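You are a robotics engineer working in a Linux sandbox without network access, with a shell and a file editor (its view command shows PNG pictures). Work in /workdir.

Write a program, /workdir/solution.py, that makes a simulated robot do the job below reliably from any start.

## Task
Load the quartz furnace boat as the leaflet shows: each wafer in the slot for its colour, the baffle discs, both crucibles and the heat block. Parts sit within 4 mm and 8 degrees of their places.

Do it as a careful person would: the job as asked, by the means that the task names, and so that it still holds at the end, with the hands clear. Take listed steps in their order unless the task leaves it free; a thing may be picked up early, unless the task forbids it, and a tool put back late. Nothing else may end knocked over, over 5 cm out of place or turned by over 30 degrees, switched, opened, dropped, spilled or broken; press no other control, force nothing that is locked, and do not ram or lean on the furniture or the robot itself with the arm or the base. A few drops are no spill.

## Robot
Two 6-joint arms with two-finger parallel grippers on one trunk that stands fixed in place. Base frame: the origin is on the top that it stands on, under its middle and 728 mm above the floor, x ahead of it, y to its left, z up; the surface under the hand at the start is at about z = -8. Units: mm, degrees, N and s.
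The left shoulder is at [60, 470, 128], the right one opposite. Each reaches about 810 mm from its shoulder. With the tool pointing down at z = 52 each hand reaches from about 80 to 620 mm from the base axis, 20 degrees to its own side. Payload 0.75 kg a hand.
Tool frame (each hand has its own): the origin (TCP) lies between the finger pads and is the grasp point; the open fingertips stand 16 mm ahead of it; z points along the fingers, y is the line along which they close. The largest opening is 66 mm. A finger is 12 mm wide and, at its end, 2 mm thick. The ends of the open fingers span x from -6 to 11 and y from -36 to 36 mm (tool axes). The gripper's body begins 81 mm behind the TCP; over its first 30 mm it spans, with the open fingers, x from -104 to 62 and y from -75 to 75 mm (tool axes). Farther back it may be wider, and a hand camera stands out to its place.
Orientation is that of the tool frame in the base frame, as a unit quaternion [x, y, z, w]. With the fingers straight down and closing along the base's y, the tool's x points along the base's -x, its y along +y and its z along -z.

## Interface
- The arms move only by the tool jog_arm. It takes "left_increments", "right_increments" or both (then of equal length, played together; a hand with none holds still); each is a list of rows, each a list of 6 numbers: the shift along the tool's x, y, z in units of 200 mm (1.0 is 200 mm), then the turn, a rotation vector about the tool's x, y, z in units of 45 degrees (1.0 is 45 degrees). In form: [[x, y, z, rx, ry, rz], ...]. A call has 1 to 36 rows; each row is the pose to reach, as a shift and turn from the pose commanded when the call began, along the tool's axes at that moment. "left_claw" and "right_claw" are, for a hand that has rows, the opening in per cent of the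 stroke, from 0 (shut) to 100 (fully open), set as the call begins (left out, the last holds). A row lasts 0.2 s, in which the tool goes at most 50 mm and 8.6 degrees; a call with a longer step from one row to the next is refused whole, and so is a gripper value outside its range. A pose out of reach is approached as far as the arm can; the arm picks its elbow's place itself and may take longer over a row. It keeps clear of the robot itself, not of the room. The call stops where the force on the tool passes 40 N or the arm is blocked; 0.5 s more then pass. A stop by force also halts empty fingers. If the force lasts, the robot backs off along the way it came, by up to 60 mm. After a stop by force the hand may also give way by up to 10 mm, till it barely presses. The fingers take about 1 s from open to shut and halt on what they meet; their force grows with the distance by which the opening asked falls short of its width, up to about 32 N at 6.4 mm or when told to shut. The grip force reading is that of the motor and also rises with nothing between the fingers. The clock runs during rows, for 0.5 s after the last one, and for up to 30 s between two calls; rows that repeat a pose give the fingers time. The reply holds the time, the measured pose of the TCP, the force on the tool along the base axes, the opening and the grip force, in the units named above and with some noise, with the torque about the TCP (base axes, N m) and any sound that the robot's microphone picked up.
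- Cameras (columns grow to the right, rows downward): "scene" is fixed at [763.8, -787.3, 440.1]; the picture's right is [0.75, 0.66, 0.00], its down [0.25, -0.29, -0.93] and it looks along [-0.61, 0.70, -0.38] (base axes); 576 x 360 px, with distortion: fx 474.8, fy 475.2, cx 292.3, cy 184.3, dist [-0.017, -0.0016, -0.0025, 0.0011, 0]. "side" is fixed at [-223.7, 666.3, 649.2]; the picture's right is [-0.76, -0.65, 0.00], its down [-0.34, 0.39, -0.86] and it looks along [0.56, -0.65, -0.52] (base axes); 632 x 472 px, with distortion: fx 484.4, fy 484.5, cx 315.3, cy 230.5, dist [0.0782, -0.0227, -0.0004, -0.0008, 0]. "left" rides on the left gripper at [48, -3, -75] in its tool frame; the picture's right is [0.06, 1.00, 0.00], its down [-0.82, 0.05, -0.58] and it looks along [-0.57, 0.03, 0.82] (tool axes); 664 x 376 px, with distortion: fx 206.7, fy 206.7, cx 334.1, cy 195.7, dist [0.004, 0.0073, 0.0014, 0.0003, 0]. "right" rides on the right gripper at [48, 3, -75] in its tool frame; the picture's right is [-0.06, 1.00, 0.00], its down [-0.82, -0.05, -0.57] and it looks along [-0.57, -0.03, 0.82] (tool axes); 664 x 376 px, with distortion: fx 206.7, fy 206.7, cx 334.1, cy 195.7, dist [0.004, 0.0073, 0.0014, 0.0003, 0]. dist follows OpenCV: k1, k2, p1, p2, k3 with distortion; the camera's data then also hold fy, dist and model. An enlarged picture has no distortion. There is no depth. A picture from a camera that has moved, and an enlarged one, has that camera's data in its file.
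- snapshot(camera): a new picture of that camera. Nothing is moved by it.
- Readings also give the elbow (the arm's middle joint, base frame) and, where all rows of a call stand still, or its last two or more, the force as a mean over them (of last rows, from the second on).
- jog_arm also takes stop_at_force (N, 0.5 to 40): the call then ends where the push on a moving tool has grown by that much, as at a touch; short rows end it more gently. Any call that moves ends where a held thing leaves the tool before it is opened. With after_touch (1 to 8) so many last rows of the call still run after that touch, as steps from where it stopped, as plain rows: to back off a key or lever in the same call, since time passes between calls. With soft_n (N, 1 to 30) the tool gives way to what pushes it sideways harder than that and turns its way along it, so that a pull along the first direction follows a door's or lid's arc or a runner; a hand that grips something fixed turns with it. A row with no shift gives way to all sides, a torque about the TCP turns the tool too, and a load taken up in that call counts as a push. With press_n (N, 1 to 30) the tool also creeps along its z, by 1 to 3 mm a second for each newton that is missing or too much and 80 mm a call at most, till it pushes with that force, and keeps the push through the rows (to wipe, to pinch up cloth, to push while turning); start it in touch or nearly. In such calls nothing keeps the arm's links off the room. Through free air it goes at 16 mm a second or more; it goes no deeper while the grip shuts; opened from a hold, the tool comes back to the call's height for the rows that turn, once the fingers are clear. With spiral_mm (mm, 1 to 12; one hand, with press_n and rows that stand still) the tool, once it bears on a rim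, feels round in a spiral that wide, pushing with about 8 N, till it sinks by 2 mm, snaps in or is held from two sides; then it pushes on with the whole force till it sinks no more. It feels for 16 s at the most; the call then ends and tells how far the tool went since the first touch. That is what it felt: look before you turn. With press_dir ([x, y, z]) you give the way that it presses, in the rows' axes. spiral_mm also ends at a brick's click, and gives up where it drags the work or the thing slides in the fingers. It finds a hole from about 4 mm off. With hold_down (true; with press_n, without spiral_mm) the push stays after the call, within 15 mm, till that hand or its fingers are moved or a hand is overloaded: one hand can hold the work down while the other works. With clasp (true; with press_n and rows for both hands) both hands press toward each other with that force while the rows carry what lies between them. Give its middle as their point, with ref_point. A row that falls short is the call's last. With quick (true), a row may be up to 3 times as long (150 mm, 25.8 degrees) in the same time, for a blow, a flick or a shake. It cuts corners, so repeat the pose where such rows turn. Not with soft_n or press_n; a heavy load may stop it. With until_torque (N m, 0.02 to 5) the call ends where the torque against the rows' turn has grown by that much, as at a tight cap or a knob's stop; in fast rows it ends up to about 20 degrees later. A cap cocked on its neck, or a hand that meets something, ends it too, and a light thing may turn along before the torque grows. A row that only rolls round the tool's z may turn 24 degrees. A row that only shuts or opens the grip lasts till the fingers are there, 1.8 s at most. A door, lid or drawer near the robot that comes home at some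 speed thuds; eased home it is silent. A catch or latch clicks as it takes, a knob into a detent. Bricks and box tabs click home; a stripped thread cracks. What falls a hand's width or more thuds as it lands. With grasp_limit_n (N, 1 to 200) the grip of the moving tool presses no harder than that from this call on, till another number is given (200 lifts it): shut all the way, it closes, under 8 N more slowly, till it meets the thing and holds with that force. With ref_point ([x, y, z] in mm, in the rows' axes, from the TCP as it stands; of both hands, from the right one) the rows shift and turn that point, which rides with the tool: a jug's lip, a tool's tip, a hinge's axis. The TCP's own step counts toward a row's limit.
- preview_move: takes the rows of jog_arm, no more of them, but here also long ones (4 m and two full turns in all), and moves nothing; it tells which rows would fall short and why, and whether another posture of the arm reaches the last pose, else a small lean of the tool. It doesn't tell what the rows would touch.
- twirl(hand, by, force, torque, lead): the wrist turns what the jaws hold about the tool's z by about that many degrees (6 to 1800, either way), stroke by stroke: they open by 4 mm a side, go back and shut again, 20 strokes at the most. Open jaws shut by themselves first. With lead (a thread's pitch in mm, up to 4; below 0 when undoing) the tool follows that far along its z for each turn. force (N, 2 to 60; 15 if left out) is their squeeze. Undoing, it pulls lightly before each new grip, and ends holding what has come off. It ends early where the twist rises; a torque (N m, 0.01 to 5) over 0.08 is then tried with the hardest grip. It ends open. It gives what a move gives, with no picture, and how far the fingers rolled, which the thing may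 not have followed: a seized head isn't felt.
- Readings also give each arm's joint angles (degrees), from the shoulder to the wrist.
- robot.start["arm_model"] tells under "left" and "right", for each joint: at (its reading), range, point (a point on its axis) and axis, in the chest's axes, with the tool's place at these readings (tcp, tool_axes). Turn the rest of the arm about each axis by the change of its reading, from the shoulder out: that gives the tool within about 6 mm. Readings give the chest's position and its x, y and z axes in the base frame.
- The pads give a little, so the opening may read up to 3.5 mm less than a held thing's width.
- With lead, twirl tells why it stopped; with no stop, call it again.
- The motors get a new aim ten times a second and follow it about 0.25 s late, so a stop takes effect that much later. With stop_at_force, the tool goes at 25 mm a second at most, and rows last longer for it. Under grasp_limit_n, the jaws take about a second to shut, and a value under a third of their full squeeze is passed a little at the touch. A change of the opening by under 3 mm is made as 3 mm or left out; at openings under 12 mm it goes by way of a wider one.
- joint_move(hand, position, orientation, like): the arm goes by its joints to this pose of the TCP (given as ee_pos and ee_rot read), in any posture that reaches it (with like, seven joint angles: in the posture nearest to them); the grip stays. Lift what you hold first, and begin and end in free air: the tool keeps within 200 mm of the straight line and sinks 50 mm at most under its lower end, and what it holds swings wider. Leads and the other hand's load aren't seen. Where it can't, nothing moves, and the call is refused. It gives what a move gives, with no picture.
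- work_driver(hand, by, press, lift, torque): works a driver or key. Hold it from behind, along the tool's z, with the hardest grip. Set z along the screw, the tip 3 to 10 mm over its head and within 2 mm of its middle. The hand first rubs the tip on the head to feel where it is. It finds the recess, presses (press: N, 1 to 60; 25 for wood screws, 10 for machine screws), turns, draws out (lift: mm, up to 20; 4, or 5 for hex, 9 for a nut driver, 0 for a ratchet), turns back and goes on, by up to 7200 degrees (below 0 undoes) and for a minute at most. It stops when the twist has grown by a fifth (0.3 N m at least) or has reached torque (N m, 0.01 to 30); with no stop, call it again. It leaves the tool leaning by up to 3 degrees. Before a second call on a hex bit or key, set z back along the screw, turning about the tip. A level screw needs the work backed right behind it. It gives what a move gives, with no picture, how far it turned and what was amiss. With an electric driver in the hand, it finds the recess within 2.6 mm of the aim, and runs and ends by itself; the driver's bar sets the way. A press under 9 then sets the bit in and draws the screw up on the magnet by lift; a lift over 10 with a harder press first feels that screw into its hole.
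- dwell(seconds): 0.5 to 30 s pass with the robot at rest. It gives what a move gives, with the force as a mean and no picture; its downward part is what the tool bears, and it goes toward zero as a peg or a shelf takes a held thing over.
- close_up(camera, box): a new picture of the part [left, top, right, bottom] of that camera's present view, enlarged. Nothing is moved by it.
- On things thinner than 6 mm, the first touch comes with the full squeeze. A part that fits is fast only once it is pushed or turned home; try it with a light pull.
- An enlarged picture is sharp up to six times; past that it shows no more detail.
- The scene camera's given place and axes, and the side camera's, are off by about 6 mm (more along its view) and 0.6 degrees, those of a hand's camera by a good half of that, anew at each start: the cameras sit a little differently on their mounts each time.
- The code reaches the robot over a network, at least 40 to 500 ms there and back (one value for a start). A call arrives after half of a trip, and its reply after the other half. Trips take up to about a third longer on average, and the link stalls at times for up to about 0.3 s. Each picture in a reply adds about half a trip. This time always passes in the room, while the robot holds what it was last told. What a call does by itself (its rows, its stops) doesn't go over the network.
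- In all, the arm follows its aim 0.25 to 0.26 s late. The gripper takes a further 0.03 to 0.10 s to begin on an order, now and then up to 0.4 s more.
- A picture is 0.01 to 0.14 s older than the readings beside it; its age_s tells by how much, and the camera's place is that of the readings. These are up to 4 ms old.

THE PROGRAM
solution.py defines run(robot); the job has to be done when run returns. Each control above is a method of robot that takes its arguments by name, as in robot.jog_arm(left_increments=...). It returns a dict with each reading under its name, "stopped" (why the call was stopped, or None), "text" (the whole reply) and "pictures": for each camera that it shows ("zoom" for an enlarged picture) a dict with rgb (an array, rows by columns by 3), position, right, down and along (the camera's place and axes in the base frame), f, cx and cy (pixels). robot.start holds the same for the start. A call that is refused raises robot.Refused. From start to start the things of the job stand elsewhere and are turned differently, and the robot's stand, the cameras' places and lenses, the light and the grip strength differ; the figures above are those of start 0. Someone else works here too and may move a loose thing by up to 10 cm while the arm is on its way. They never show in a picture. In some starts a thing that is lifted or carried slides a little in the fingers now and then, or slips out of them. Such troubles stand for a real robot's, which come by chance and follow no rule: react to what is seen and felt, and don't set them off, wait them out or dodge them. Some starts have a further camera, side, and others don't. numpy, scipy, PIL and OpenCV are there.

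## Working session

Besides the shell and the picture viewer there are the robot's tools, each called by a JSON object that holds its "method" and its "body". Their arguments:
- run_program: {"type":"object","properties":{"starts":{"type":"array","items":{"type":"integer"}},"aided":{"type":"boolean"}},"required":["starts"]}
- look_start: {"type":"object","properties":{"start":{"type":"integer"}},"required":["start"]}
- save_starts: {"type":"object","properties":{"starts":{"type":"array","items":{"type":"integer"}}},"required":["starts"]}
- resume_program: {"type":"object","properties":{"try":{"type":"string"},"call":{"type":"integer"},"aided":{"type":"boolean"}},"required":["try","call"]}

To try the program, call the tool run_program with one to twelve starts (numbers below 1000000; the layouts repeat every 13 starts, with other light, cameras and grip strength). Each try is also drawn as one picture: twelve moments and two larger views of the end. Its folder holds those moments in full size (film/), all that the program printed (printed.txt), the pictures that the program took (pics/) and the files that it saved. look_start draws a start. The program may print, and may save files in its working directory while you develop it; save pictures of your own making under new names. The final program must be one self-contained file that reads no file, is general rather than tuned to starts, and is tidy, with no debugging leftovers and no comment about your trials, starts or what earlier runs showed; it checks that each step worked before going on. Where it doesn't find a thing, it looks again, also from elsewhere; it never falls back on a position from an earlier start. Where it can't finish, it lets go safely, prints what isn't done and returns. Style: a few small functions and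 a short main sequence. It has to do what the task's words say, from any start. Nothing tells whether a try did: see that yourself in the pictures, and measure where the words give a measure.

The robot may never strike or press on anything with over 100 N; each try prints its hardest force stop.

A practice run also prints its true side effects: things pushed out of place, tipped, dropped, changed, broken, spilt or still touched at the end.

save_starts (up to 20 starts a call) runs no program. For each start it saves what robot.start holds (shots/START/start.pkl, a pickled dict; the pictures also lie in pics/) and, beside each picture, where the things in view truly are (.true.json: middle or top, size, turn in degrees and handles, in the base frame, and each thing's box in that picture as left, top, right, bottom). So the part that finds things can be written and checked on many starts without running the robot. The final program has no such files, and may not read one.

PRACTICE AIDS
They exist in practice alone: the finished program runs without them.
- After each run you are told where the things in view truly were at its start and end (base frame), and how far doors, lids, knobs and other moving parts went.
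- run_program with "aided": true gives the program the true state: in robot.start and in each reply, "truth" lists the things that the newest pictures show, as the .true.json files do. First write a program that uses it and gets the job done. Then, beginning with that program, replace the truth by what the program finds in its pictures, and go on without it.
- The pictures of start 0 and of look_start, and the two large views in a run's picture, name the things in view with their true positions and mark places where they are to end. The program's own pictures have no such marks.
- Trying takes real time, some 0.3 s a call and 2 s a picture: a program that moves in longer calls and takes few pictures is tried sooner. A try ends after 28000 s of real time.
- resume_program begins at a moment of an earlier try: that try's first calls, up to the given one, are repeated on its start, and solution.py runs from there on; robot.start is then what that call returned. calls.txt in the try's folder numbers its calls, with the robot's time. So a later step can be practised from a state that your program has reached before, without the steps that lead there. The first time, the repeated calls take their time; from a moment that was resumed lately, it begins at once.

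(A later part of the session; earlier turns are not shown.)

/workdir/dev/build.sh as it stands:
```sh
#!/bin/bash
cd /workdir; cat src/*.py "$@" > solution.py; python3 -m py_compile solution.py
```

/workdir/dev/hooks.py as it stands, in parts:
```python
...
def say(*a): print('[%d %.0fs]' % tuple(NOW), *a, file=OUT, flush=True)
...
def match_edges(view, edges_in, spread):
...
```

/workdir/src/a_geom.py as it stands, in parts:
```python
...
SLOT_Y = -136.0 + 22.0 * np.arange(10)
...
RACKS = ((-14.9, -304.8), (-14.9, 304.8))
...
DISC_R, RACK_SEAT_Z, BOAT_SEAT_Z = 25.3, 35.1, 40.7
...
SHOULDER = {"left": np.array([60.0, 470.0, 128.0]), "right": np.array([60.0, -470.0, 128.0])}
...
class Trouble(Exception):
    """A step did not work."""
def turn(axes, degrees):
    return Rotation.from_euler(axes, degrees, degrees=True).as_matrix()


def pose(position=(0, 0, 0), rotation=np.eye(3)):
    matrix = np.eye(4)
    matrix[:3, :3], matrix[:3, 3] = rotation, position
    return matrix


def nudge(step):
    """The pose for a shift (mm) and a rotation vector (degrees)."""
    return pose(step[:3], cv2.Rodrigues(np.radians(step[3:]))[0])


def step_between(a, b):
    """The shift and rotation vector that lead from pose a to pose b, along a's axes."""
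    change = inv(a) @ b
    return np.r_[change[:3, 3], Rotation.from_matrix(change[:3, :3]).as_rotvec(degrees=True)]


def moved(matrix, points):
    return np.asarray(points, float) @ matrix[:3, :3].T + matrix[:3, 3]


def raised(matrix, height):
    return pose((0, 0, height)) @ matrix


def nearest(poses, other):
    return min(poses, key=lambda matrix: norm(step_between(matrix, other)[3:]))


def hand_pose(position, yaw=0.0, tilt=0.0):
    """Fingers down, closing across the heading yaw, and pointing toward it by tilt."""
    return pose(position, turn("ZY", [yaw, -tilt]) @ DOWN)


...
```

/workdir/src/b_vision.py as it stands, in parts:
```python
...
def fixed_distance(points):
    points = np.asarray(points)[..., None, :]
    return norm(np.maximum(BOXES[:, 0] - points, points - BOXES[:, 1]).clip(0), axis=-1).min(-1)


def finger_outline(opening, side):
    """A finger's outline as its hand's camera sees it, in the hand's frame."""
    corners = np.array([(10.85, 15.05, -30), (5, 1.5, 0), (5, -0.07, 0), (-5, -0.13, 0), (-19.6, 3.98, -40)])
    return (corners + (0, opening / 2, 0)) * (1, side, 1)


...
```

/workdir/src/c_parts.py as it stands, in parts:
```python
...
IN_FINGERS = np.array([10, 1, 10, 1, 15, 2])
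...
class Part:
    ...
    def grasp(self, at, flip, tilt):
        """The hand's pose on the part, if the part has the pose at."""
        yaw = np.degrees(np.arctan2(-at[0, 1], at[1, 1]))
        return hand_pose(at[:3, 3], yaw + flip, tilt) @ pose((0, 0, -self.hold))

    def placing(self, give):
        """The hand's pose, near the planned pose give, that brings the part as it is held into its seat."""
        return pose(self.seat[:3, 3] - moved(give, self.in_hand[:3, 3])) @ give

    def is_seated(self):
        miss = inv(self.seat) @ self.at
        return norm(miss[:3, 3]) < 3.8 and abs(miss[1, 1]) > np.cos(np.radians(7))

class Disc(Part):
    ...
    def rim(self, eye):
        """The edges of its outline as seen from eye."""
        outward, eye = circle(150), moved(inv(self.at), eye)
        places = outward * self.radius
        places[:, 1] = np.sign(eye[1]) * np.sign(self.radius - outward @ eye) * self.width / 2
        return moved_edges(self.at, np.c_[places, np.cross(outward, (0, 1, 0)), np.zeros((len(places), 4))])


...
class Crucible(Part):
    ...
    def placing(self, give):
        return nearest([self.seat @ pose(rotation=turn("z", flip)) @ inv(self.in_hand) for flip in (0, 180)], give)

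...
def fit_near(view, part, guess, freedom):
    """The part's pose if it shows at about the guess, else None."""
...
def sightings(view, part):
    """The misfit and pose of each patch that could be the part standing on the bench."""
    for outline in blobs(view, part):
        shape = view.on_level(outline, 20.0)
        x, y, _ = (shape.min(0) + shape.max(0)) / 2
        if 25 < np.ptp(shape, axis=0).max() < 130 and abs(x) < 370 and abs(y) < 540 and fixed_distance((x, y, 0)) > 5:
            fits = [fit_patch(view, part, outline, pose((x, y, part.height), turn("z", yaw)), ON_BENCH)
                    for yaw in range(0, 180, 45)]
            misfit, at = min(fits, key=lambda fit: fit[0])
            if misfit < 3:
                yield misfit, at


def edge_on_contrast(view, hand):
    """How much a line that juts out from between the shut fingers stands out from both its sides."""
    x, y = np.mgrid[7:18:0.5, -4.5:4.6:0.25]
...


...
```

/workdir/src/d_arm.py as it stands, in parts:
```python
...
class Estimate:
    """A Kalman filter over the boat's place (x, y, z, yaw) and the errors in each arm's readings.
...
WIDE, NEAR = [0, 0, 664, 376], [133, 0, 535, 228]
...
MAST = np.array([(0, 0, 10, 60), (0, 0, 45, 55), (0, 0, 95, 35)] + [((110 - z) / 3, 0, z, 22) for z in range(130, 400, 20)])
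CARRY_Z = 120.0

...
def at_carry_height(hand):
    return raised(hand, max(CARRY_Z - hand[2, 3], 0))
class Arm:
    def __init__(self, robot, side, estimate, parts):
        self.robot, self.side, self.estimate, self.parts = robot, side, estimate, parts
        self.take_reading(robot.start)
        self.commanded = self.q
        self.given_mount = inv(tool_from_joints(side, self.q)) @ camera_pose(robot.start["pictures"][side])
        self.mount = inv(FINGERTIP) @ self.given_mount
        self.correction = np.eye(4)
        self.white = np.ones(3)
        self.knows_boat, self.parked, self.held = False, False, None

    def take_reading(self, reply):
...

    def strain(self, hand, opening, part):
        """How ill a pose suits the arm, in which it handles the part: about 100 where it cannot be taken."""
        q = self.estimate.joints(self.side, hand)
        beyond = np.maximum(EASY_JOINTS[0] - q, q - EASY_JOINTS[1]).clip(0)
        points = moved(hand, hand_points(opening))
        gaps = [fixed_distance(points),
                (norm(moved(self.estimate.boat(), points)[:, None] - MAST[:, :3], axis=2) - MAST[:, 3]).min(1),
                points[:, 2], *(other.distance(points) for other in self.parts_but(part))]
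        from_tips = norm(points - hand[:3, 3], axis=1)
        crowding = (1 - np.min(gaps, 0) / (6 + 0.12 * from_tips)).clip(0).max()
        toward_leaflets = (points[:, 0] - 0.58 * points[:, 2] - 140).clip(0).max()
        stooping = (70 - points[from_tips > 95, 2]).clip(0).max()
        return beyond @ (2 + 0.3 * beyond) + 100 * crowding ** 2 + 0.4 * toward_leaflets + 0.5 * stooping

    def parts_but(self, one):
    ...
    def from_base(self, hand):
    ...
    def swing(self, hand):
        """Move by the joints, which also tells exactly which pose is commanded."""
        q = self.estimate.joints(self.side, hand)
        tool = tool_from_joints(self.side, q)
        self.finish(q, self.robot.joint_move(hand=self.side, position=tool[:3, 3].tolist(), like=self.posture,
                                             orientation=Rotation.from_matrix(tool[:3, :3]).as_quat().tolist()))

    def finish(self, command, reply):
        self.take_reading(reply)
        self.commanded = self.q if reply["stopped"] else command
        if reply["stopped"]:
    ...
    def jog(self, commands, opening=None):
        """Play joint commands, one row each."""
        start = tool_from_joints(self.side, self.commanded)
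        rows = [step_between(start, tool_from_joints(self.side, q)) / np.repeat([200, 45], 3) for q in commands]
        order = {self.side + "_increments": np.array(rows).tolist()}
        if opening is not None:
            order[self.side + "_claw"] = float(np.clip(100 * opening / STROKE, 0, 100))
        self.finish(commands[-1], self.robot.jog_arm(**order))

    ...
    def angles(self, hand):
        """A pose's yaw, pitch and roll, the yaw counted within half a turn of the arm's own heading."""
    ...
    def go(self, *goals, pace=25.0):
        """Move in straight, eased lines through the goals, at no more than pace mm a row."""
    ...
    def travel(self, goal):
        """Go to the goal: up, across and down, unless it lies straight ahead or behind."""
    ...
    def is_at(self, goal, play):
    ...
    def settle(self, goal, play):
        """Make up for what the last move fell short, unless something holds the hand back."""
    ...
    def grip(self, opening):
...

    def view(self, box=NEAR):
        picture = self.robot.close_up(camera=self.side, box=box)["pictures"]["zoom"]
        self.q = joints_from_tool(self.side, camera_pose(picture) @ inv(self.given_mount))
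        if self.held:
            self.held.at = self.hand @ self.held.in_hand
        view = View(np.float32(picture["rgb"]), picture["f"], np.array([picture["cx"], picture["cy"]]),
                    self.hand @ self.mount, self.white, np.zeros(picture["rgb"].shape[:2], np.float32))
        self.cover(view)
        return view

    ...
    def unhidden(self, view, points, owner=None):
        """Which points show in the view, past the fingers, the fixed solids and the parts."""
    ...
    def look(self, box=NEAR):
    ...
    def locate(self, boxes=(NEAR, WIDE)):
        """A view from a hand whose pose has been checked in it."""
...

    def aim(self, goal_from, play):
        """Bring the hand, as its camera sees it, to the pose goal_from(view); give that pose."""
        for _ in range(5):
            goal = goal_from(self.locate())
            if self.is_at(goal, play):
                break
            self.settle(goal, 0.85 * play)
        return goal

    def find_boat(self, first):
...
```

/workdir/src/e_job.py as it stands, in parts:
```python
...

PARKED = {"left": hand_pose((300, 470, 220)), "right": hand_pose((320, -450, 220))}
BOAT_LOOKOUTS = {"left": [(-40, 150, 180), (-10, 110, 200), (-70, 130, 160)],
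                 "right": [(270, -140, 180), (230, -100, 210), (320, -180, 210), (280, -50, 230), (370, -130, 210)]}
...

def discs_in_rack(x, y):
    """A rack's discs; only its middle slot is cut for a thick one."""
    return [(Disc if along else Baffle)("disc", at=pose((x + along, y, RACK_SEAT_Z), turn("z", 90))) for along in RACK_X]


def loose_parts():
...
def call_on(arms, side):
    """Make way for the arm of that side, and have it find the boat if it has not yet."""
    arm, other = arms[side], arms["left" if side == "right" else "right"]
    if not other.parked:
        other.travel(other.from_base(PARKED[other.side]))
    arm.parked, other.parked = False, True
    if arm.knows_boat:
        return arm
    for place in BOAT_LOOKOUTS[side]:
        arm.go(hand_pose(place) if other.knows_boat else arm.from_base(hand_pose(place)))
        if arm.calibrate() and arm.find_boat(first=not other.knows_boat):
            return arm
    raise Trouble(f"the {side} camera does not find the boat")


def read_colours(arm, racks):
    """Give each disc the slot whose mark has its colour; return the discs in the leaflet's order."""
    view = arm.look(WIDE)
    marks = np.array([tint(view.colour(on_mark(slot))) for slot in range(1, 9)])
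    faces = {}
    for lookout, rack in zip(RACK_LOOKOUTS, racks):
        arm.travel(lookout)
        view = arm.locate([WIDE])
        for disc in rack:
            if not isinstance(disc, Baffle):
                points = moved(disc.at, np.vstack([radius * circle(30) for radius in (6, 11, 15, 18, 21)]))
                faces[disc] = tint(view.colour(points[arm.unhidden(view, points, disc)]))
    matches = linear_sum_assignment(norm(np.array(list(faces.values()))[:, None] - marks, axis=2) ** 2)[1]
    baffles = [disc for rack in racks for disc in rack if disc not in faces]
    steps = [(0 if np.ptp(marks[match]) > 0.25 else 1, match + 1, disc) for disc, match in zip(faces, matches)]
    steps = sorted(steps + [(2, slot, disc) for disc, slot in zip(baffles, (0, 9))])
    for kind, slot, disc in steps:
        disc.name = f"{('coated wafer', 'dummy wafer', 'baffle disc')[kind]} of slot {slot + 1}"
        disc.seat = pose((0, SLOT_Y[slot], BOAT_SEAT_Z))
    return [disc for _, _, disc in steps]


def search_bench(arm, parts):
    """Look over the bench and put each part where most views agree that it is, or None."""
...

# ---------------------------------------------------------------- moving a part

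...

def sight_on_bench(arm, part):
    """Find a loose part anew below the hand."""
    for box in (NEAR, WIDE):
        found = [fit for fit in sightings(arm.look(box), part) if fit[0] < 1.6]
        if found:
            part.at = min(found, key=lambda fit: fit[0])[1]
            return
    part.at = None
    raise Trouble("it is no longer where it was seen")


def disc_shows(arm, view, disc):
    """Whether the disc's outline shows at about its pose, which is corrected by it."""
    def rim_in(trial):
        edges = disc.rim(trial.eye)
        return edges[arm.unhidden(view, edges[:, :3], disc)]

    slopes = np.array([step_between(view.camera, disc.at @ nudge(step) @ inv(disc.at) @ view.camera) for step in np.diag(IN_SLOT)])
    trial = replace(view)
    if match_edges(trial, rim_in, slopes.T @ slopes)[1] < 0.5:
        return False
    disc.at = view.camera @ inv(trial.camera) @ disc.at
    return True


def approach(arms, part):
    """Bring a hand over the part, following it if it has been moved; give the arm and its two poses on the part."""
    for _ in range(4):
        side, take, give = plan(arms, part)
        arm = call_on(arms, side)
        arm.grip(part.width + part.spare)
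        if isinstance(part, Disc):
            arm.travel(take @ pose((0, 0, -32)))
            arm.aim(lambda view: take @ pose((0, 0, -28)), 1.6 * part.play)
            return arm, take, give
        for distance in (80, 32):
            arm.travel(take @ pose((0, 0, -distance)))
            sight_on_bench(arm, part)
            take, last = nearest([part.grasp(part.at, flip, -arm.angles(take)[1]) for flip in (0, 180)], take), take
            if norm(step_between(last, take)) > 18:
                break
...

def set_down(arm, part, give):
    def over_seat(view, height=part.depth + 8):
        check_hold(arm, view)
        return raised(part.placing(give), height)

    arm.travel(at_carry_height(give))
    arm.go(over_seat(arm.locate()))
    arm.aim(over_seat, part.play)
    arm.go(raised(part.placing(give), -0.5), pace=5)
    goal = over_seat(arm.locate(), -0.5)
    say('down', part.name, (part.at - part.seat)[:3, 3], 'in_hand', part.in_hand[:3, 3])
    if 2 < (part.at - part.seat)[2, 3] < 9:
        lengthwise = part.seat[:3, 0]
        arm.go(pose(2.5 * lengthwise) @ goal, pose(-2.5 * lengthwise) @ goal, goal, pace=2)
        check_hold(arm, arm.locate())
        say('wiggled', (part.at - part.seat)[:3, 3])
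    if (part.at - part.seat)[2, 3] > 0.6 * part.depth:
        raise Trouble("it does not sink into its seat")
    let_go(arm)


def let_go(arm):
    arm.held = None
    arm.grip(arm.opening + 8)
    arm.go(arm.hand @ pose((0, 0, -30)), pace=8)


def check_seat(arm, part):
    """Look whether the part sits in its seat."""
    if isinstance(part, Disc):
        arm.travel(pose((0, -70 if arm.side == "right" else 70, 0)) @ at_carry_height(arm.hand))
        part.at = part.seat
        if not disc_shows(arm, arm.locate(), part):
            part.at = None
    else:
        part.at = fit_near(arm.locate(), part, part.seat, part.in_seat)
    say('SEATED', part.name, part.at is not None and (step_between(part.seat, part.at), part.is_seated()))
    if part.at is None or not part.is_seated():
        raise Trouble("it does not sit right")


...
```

```bash
cd /workdir && python3 - <<'E'
s=open('src/c_parts.py').read()
s=s.replace('''    def placing(self, give):
        """The hand's pose, near the planned pose give, that brings the part as it is held into its seat."""
        return pose(self.seat[:3, 3] - moved(give, self.in_hand[:3, 3])) @ give

    def is_seated(self):
        miss = inv(self.seat) @ self.at
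''','''    def placing(self, place, planned):
        """The hand's pose, near the planned one, that brings the part as it is held to the place."""
        return pose(place[:3, 3] - moved(planned, self.in_hand[:3, 3])) @ planned

    def is_seated(self):
        if self.at is None or self.seat is None:
            return False
        miss = inv(self.seat) @ self.at
''')
s=s.replace('''    def placing(self, give):
        return nearest([self.seat @ pose(rotation=turn("z", flip)) @ inv(self.in_hand) for flip in (0, 180)], give)
''','''    def placing(self, place, planned):
        return nearest([place @ pose(rotation=turn("z", flip)) @ inv(self.in_hand) for flip in (0, 180)], planned)
''')
open('src/c_parts.py','w').write(s)

s=open('src/b_vision.py').read()
s=s.replace('''def finger_outline(''','''def on_bench(at):
    return fixed_distance((*at[:2, 3], 0)) > 5


def finger_outline(''')
open('src/b_vision.py','w').write(s)
s=open('src/c_parts.py').read()
s=s.replace("fixed_distance((x, y, 0)) > 5:","on_bench(pose((x, y, 0))):")
open('src/c_parts.py','w').write(s)

s=open('src/d_arm.py').read()
s=s.replace('''        self.finish(q, self.robot.joint_move(hand=self.side, position=tool[:3, 3].tolist(), like=self.posture,
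                                             orientation=Rotation.from_matrix(tool[:3, :3]).as_quat().tolist()))

    def finish(self, command, reply):
        self.take_reading(reply)
''','''        self.send(q, self.robot.joint_move, hand=self.side, position=tool[:3, 3].tolist(), like=self.posture,
                  orientation=Rotation.from_matrix(tool[:3, :3]).as_quat().tolist())

    def send(self, command, control, **order):
        """Give an order that ends at the joint command."""
        try:
            reply = control(**order)
        except self.robot.Refused as refusal:
            raise Trouble(f"the {self.side} arm refuses a move: {refusal}") from refusal
        self.take_reading(reply)
''')
s=s.replace("self.finish(commands[-1], self.robot.jog_arm(**order))","self.send(commands[-1], self.robot.jog_arm, **order)")
s=s.replace("def strain(self, hand, opening, part):","def strain(self, hand, opening, part=None):")
s=s.replace('''    def aim(self, goal_from, play):
        """Bring the hand, as its camera sees it, to the pose goal_from(view); give that pose."""
        for _ in range(5):
            goal = goal_from(self.locate())
            if self.is_at(goal, play):
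                break
            self.settle(goal, 0.85 * play)
        return goal
''','''    def aim(self, goal_from, play):
        """Bring the hand, as its camera sees it, to the pose goal_from(view)."""
        for _ in range(5):
            goal = goal_from(self.locate())
            if self.is_at(goal, play):
                return
            self.settle(goal, 0.85 * play)
''')
s=s.replace('''    def view(self, box=NEAR):''','''    def let_go(self):
        self.held = None
        self.grip(self.opening + 8)
        self.go(self.hand @ pose((0, 0, -30)), pace=8)

    def park(self):
        if not self.parked:
            self.travel(self.from_base(PARKED[self.side]))
        self.parked = True

    def view(self, box=NEAR):''')
s=s.replace("CARRY_Z = 120.0",'''PARKED = {"left": hand_pose((300, 470, 220)), "right": hand_pose((320, -450, 220))}
CARRY_Z = 120.0''')
s=s.replace("self.knows_boat, self.parked, self.held = False, False, None","self.knows_boat, self.parked, self.held = False, True, None")
open('src/d_arm.py','w').write(s)

s=open('src/e_job.py').read()
s=s.replace('''PARKED = {"left": hand_pose((300, 470, 220)), "right": hand_pose((320, -450, 220))}
''','')
s=s.replace('''    if not other.parked:
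        other.travel(other.from_base(PARKED[other.side]))
    arm.parked, other.parked = False, True
    if arm.knows_boat:
        return arm
''','''    other.park()
    arm.parked = False
    if arm.knows_boat:
        return arm
    arm.swing(arm.from_base(PARKED[side]))
''')
s=s.replace('''

def discs_in_rack(''','''GRASPS = list(itertools.product((0, 180), range(-40, 66, 5)))


def discs_in_rack(''')
a=s.index("# ---------------------------------------------------------------- moving a part")
s=s[:a]+'''def sight_on_bench(arm, part):
    """Find a loose part anew below the hand."""
    for box in (NEAR, WIDE):
        found = [fit for fit in sightings(arm.look(box), part) if fit[0] < 1.6]
        if found:
            part.at = min(found, key=lambda fit: fit[0])[1]
            return
    part.at = None
    raise Trouble("it is no longer where it was seen")


def fit_rim(arm, view, disc):
    """The disc's pose if its outline shows about where it is thought to be, else None."""
    def rim_in(trial):
        edges = disc.rim(trial.eye)
        return edges[arm.unhidden(view, edges[:, :3], disc)]

    cameras = [disc.at @ nudge(step) @ inv(disc.at) @ view.camera for step in np.diag(disc.in_seat)]
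    slopes = np.array([step_between(view.camera, camera) for camera in cameras])
    trial = replace(view)
    _, fit = match_edges(trial, rim_in, slopes.T @ slopes)
    return view.camera @ inv(trial.camera) @ disc.at if fit > 0.5 else None


def shows_at(arm, part, place):
    """Whether the part shows at the place in the boat or a rack, from one of two lookouts; notes its pose."""
    aside = 70 if arm.side == "left" else -70
    for offset in [(0, aside, -75), (0, -aside, -75)] if isinstance(part, Disc) else [(0, 0, -30), (0, 0, -50)]:
        part.at = place
        hands = [(part.grasp(place, flip, tilt) @ pose(offset), tilt) for flip, tilt in GRASPS]
        costs = [arm.strain(hand, arm.opening, part) + abs(tilt) + 0.2 * turn_between(arm.hand, hand) for hand, tilt in hands]
        arm.travel(hands[np.argmin(costs)][0])
        view = arm.locate()
        part.at = fit_rim(arm, view, part) if isinstance(part, Disc) else fit_near(view, part, place, part.in_seat)
        say('SEATED', part.name, part.at is not None and (step_between(place, part.at), part.is_seated()))
        if part.at is not None:
            return True
    return False


def find(arm, part):
    """Look for a part that is lost from sight: in its seat, then in the free slots or on the bench."""
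    if part.in_hand is not None and shows_at(arm, part, part.seat):
        return
    if isinstance(part, Disc):
        slots = [disc.at for rack in RACKS for disc in discs_in_rack(*rack)] + [boat_slot(slot) for slot in range(10)]
        free = [slot for slot in slots if all(norm((other.at - slot)[:3, 3]) > 10 for other in arm.parts_but(part))]
        any(shows_at(arm, part, slot) for slot in free)
    else:
        search_bench(arm, [part])
    if part.at is None:
        raise Trouble("it is nowhere to be seen")


# ---------------------------------------------------------------- moving a part

def plan(arms, part):
    """The arm, and its poses on the part where it is and in its seat, that strain least."""
    def rated(arm, at, opening):
        for flip, tilt in GRASPS:
            hand = part.grasp(at, flip, tilt)
            passed = hand, at_carry_height(hand), at_carry_height(hand @ pose((0, 0, -30)))
            yield max(arm.strain(each, opening, part) for each in passed), hand, flip, tilt

    options = []
    for arm in arms.values():
        for (cost, take, _, tilt), (seat_cost, give, seat_flip, seat_tilt) in itertools.product(
                rated(arm, part.at, part.width + part.spare), rated(arm, part.seat, part.width + 7)):
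            if tilt == seat_tilt if isinstance(part, Crucible) else seat_flip == 0:
                awkward = 0.4 * abs(tilt) + 1.4 * abs(seat_tilt) + 0.03 * turn_between(arm.hand, take)
                options.append((cost + seat_cost + awkward, arm.side, take, give))
    return min(options, key=lambda option: option[0])[1:]


def approach(arms, part):
    """Bring a hand over the part, following it if it has been moved; give the arm and its two poses on the part."""
    back = pose((0, 0, -30))
    for _ in range(4):
        side, take, give = plan(arms, part)
        arm = call_on(arms, side)
        arm.grip(part.width + part.spare)
        if not on_bench(part.at):
            arm.travel(take @ back)
            arm.aim(lambda view: take @ back, 1.6 * part.play)
            return arm, take, give
        for height in (50, 0):
            arm.travel(raised(take @ back, height))
            sight_on_bench(arm, part)
            take, last = nearest([part.grasp(part.at, flip, -arm.angles(take)[1]) for flip in (0, 180)], take), take
            if norm(step_between(last, take)) > 18:
                break
        else:
            arm.settle(take @ back, 1.6 * part.play)
            return arm, take, give
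    raise Trouble("it does not stay in one place")


def pick_up(arm, part, take):
    arm.go(take, pace=8)
    arm.look()
    arm.settle(take, 1.4 * part.play)
    arm.grip(0)
    say('opening', arm.opening, 'miss', step_between(take, arm.hand))
    arm.held, part.in_hand = part, inv(take) @ part.at
    part.in_hand[[0, 2], 3] = (inv(arm.hand) @ part.at)[[0, 2], 3]
    check_hold(arm)
    arm.go(raised(take, 30), pace=8)
    check_hold(arm)


def check_hold(arm, view=None):
    """Feel, and see in the view, that the part is still in the fingers and how it sits there now."""
    part = arm.held
    part.at = arm.hand @ part.in_hand
    is_held = abs(arm.opening + 1.1 - part.width) < 0.8 + 0.08 * part.width
    if view and isinstance(part, Disc):
        say('ridge %.2f' % edge_on_contrast(view, arm.hand))
    elif view and (seen := fit_near(view, part, part.at, IN_FINGERS)) is not None:
        part.at, part.in_hand = seen, inv(arm.hand) @ seen
    if not is_held:
        part.at = None
        arm.let_go()
        raise Trouble("it is not in the fingers")


def set_down(arm, place, planned):
    """Lower the held part into its place in the boat or a rack, and let go once it is down."""
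    part = arm.held

    def over_place(view, height=1.3 * part.depth + 6):
        check_hold(arm, view)
        return raised(part.placing(place, planned), height)

    arm.travel(at_carry_height(planned))
    for _ in range(3):
        arm.go(over_place(arm.locate()))
        arm.aim(over_place, part.play)
        arm.go(raised(part.placing(place, planned), -0.5), pace=5)
        goal = over_place(arm.locate(), -0.5)
        say('down', part.name, (part.at - place)[:3, 3], 'in_hand', part.in_hand[:3, 3])
        if 2.5 < (part.at - place)[2, 3] < 9:
            arm.go(pose(2.5 * place[:3, 0]) @ goal, pose(-2.5 * place[:3, 0]) @ goal, goal, pace=2)
            check_hold(arm, arm.locate())
            say('wiggled', (part.at - place)[:3, 3])
        if (part.at - place)[2, 3] < 0.7 * part.depth:
            return arm.let_go()
    raise Trouble("it does not sink into its place")


def transfer(arms, part):
    """Carry the part to its seat; if that fails with it in hand, put it back where it was."""
    arm, take, give = approach(arms, part)
    origin = part.at
    try:
        pick_up(arm, part, take)
        set_down(arm, part.seat, give)
    finally:
        if arm.held and on_bench(origin):
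            arm.travel(raised(part.placing(origin, take), 20))
            arm.go(part.placing(origin, take), pace=5)
            arm.let_go()
        elif arm.held:
            set_down(arm, origin, take)
    shows_at(arm, part, part.seat)


def load(arms, part):
    """Get the part into its seat, starting afresh from wherever it is when a step fails."""
    for _ in range(5):
        try:
            if part.at is None:
                find(call_on(arms, "right"), part)
            if not part.is_seated():
                transfer(arms, part)
        except Trouble as trouble:
            print(f"{part.name}: {trouble}")
            say('TROUBLE', part.name, trouble)
        if any(arm.held for arm in arms.values()):
            break
        if part.is_seated():
            return
    raise Trouble(f"the {part.name} cannot be loaded")


def withdraw(arm):
    try:
        arm.park()
    except Trouble as trouble:
        print(trouble)


def run(robot):
    racks, loose, estimate = [discs_in_rack(*rack) for rack in RACKS], loose_parts(), Estimate()
    parts = sum(racks, loose)
    arms = {side: Arm(robot, side, estimate, parts) for side in SHOULDER}
    try:
        arm = call_on(arms, "right")
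        order = read_colours(arm, racks) + loose
        search_bench(arm, loose)
        for part in order:
            say('PART', part.name, None if part.at is None else part.at[:3, 3])
            load(arms, part)
        for part in sorted(order, key=lambda part: part.seat[1, 3]):
            shows_at(call_on(arms, "right"), part, part.seat)
            load(arms, part)
    except Trouble as trouble:
        print(f"Stopped, as {trouble}. Not loaded:", ", ".join(part.name for part in parts if not part.is_seated()))
    for arm in arms.values():
        withdraw(arm)
'''
open('src/e_job.py','w').write(s)
s=open('src/a_geom.py').read()
s=s.replace('''def nearest(poses, other):
    return min(poses, key=lambda matrix: norm(step_between(matrix, other)[3:]))
''','''def turn_between(a, b):
    return norm(step_between(a, b)[3:])


def nearest(poses, other):
    return min(poses, key=lambda matrix: turn_between(matrix, other))
''')
open('src/a_geom.py','w').write(s)
E
dev/build.sh dev/hooks.py; sed -n 1,40p src/e_job.py
```

```text
# ---------------------------------------------------------------- looking round

BOAT_LOOKOUTS = {"left": [(-40, 150, 180), (-10, 110, 200), (-70, 130, 160)],
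                 "right": [(270, -140, 180), (230, -100, 210), (320, -180, 210), (280, -50, 230), (370, -130, 210)]}
RACK_LOOKOUTS = [hand_pose((105, -305, 125), 90), hand_pose((-135, 270, 125), 90, 35)]
BENCH_LOOKOUTS = [hand_pose((x, y, 250), 0, tilt) for x, y, tilt in
                  [(220, -230, -12), (330, -250, 0), (390, -250, 20), (380, -60, 20), (320, -80, 0), (200, -30, -14)]]
GRASPS = list(itertools.product((0, 180), range(-40, 66, 5)))


def discs_in_rack(x, y):
    """A rack's discs; only its middle slot is cut for a thick one."""
    return [(Disc if along else Baffle)("disc", at=pose((x + along, y, RACK_SEAT_Z), turn("z", 90))) for along in RACK_X]


def loose_parts():
    oxide, sulfur = (pose((0, y, 23.0), turn("z", 90)) for y in POCKET_Y)
    return [Crucible("oxide crucible", oxide, hue=(95, 160), saturation=0.43),
            Crucible("sulfur crucible", sulfur, hue=(44, 70), saturation=0.72),
            Block("heat block", pose((0, CRADLE_Y, 36.3)), hue=(20, 48), saturation=0.32)]


def call_on(arms, side):
    """Make way for the arm of that side, and have it find the boat if it has not yet."""
    arm, other = arms[side], arms["left" if side == "right" else "right"]
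    other.park()
    arm.parked = False
    if arm.knows_boat:
        return arm
    arm.swing(arm.from_base(PARKED[side]))
    for place in BOAT_LOOKOUTS[side]:
        arm.go(hand_pose(place) if other.knows_boat else arm.from_base(hand_pose(place)))
        if arm.calibrate() and arm.find_boat(first=not other.knows_boat):
            return arm
    raise Trouble(f"the {side} camera does not find the boat")


def read_colours(arm, racks):
    """Give each disc the slot whose mark has its colour; return the discs in the leaflet's order."""
    view = arm.look(WIDE)
```

```bash
cd /workdir && python3 - <<'E'
s=open('src/e_job.py').read()
s=s.replace('''        part.at = place
        hands = [''','''        part.at = None
        hands = [''').replace('''        view = arm.locate()
        part.at = fit_rim''','''        part.at = place
        view = arm.look()
        part.at = fit_rim''')
s=s.replace('''def discs_in_rack(''','''def boat_slot(slot):
    return pose((0, SLOT_Y[slot], BOAT_SEAT_Z))


def discs_in_rack(''').replace("disc.seat = pose((0, SLOT_Y[slot], BOAT_SEAT_Z))","disc.seat = boat_slot(slot)")
a=s.index("def set_down("); b=s.index("def load(")
s=s[:a]+'''def set_down(arm, part, give):
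    """Lower the part into its seat, easing it to and fro if it stays high, and let go once it is down."""
    def over_seat(view, height=1.3 * part.depth + 6):
        check_hold(arm, view)
        return raised(part.placing(part.seat, give), height)

    arm.travel(at_carry_height(give))
    for _ in range(3):
        arm.go(over_seat(arm.locate()))
        arm.aim(over_seat, part.play)
        arm.go(raised(part.placing(part.seat, give), -0.5), pace=5)
        goal = over_seat(arm.locate(), -0.5)
        say('down', part.name, (part.at - part.seat)[:3, 3], 'in_hand', part.in_hand[:3, 3])
        if 2.5 < (part.at - part.seat)[2, 3] < 9:
            arm.go(*(pose(shift * part.seat[:3, 0]) @ goal for shift in (2.5, -2.5, 0)), pace=2)
            check_hold(arm, arm.locate())
            say('wiggled', (part.at - part.seat)[:3, 3])
        if (part.at - part.seat)[2, 3] < 0.7 * part.depth:
            arm.let_go()
            return
    raise Trouble("it does not sink into its seat")


def put_back(arm, hand):
    arm.travel(raised(hand, 30))
    arm.look()
    arm.settle(raised(hand, 30), arm.held.play)
    arm.go(hand, pace=5)
    arm.held.at = arm.hand @ arm.held.in_hand
    arm.let_go()


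def transfer(arms, part):
    """Carry the part to its seat; if that fails with it in hand, put it back where it was."""
    arm, take, give = approach(arms, part)
    origin = part.at
    try:
        pick_up(arm, part, take)
        set_down(arm, part, give)
    finally:
        if arm.held:
            put_back(arm, part.placing(origin, take))
            part.at = origin
    shows_at(arm, part, part.seat)


'''.replace("    arm.held.at = arm.hand @ arm.held.in_hand\n","")+s[b:]
open('src/e_job.py','w').write(s)
E
dev/build.sh dev/hooks.py
```

```text
(no output)
```

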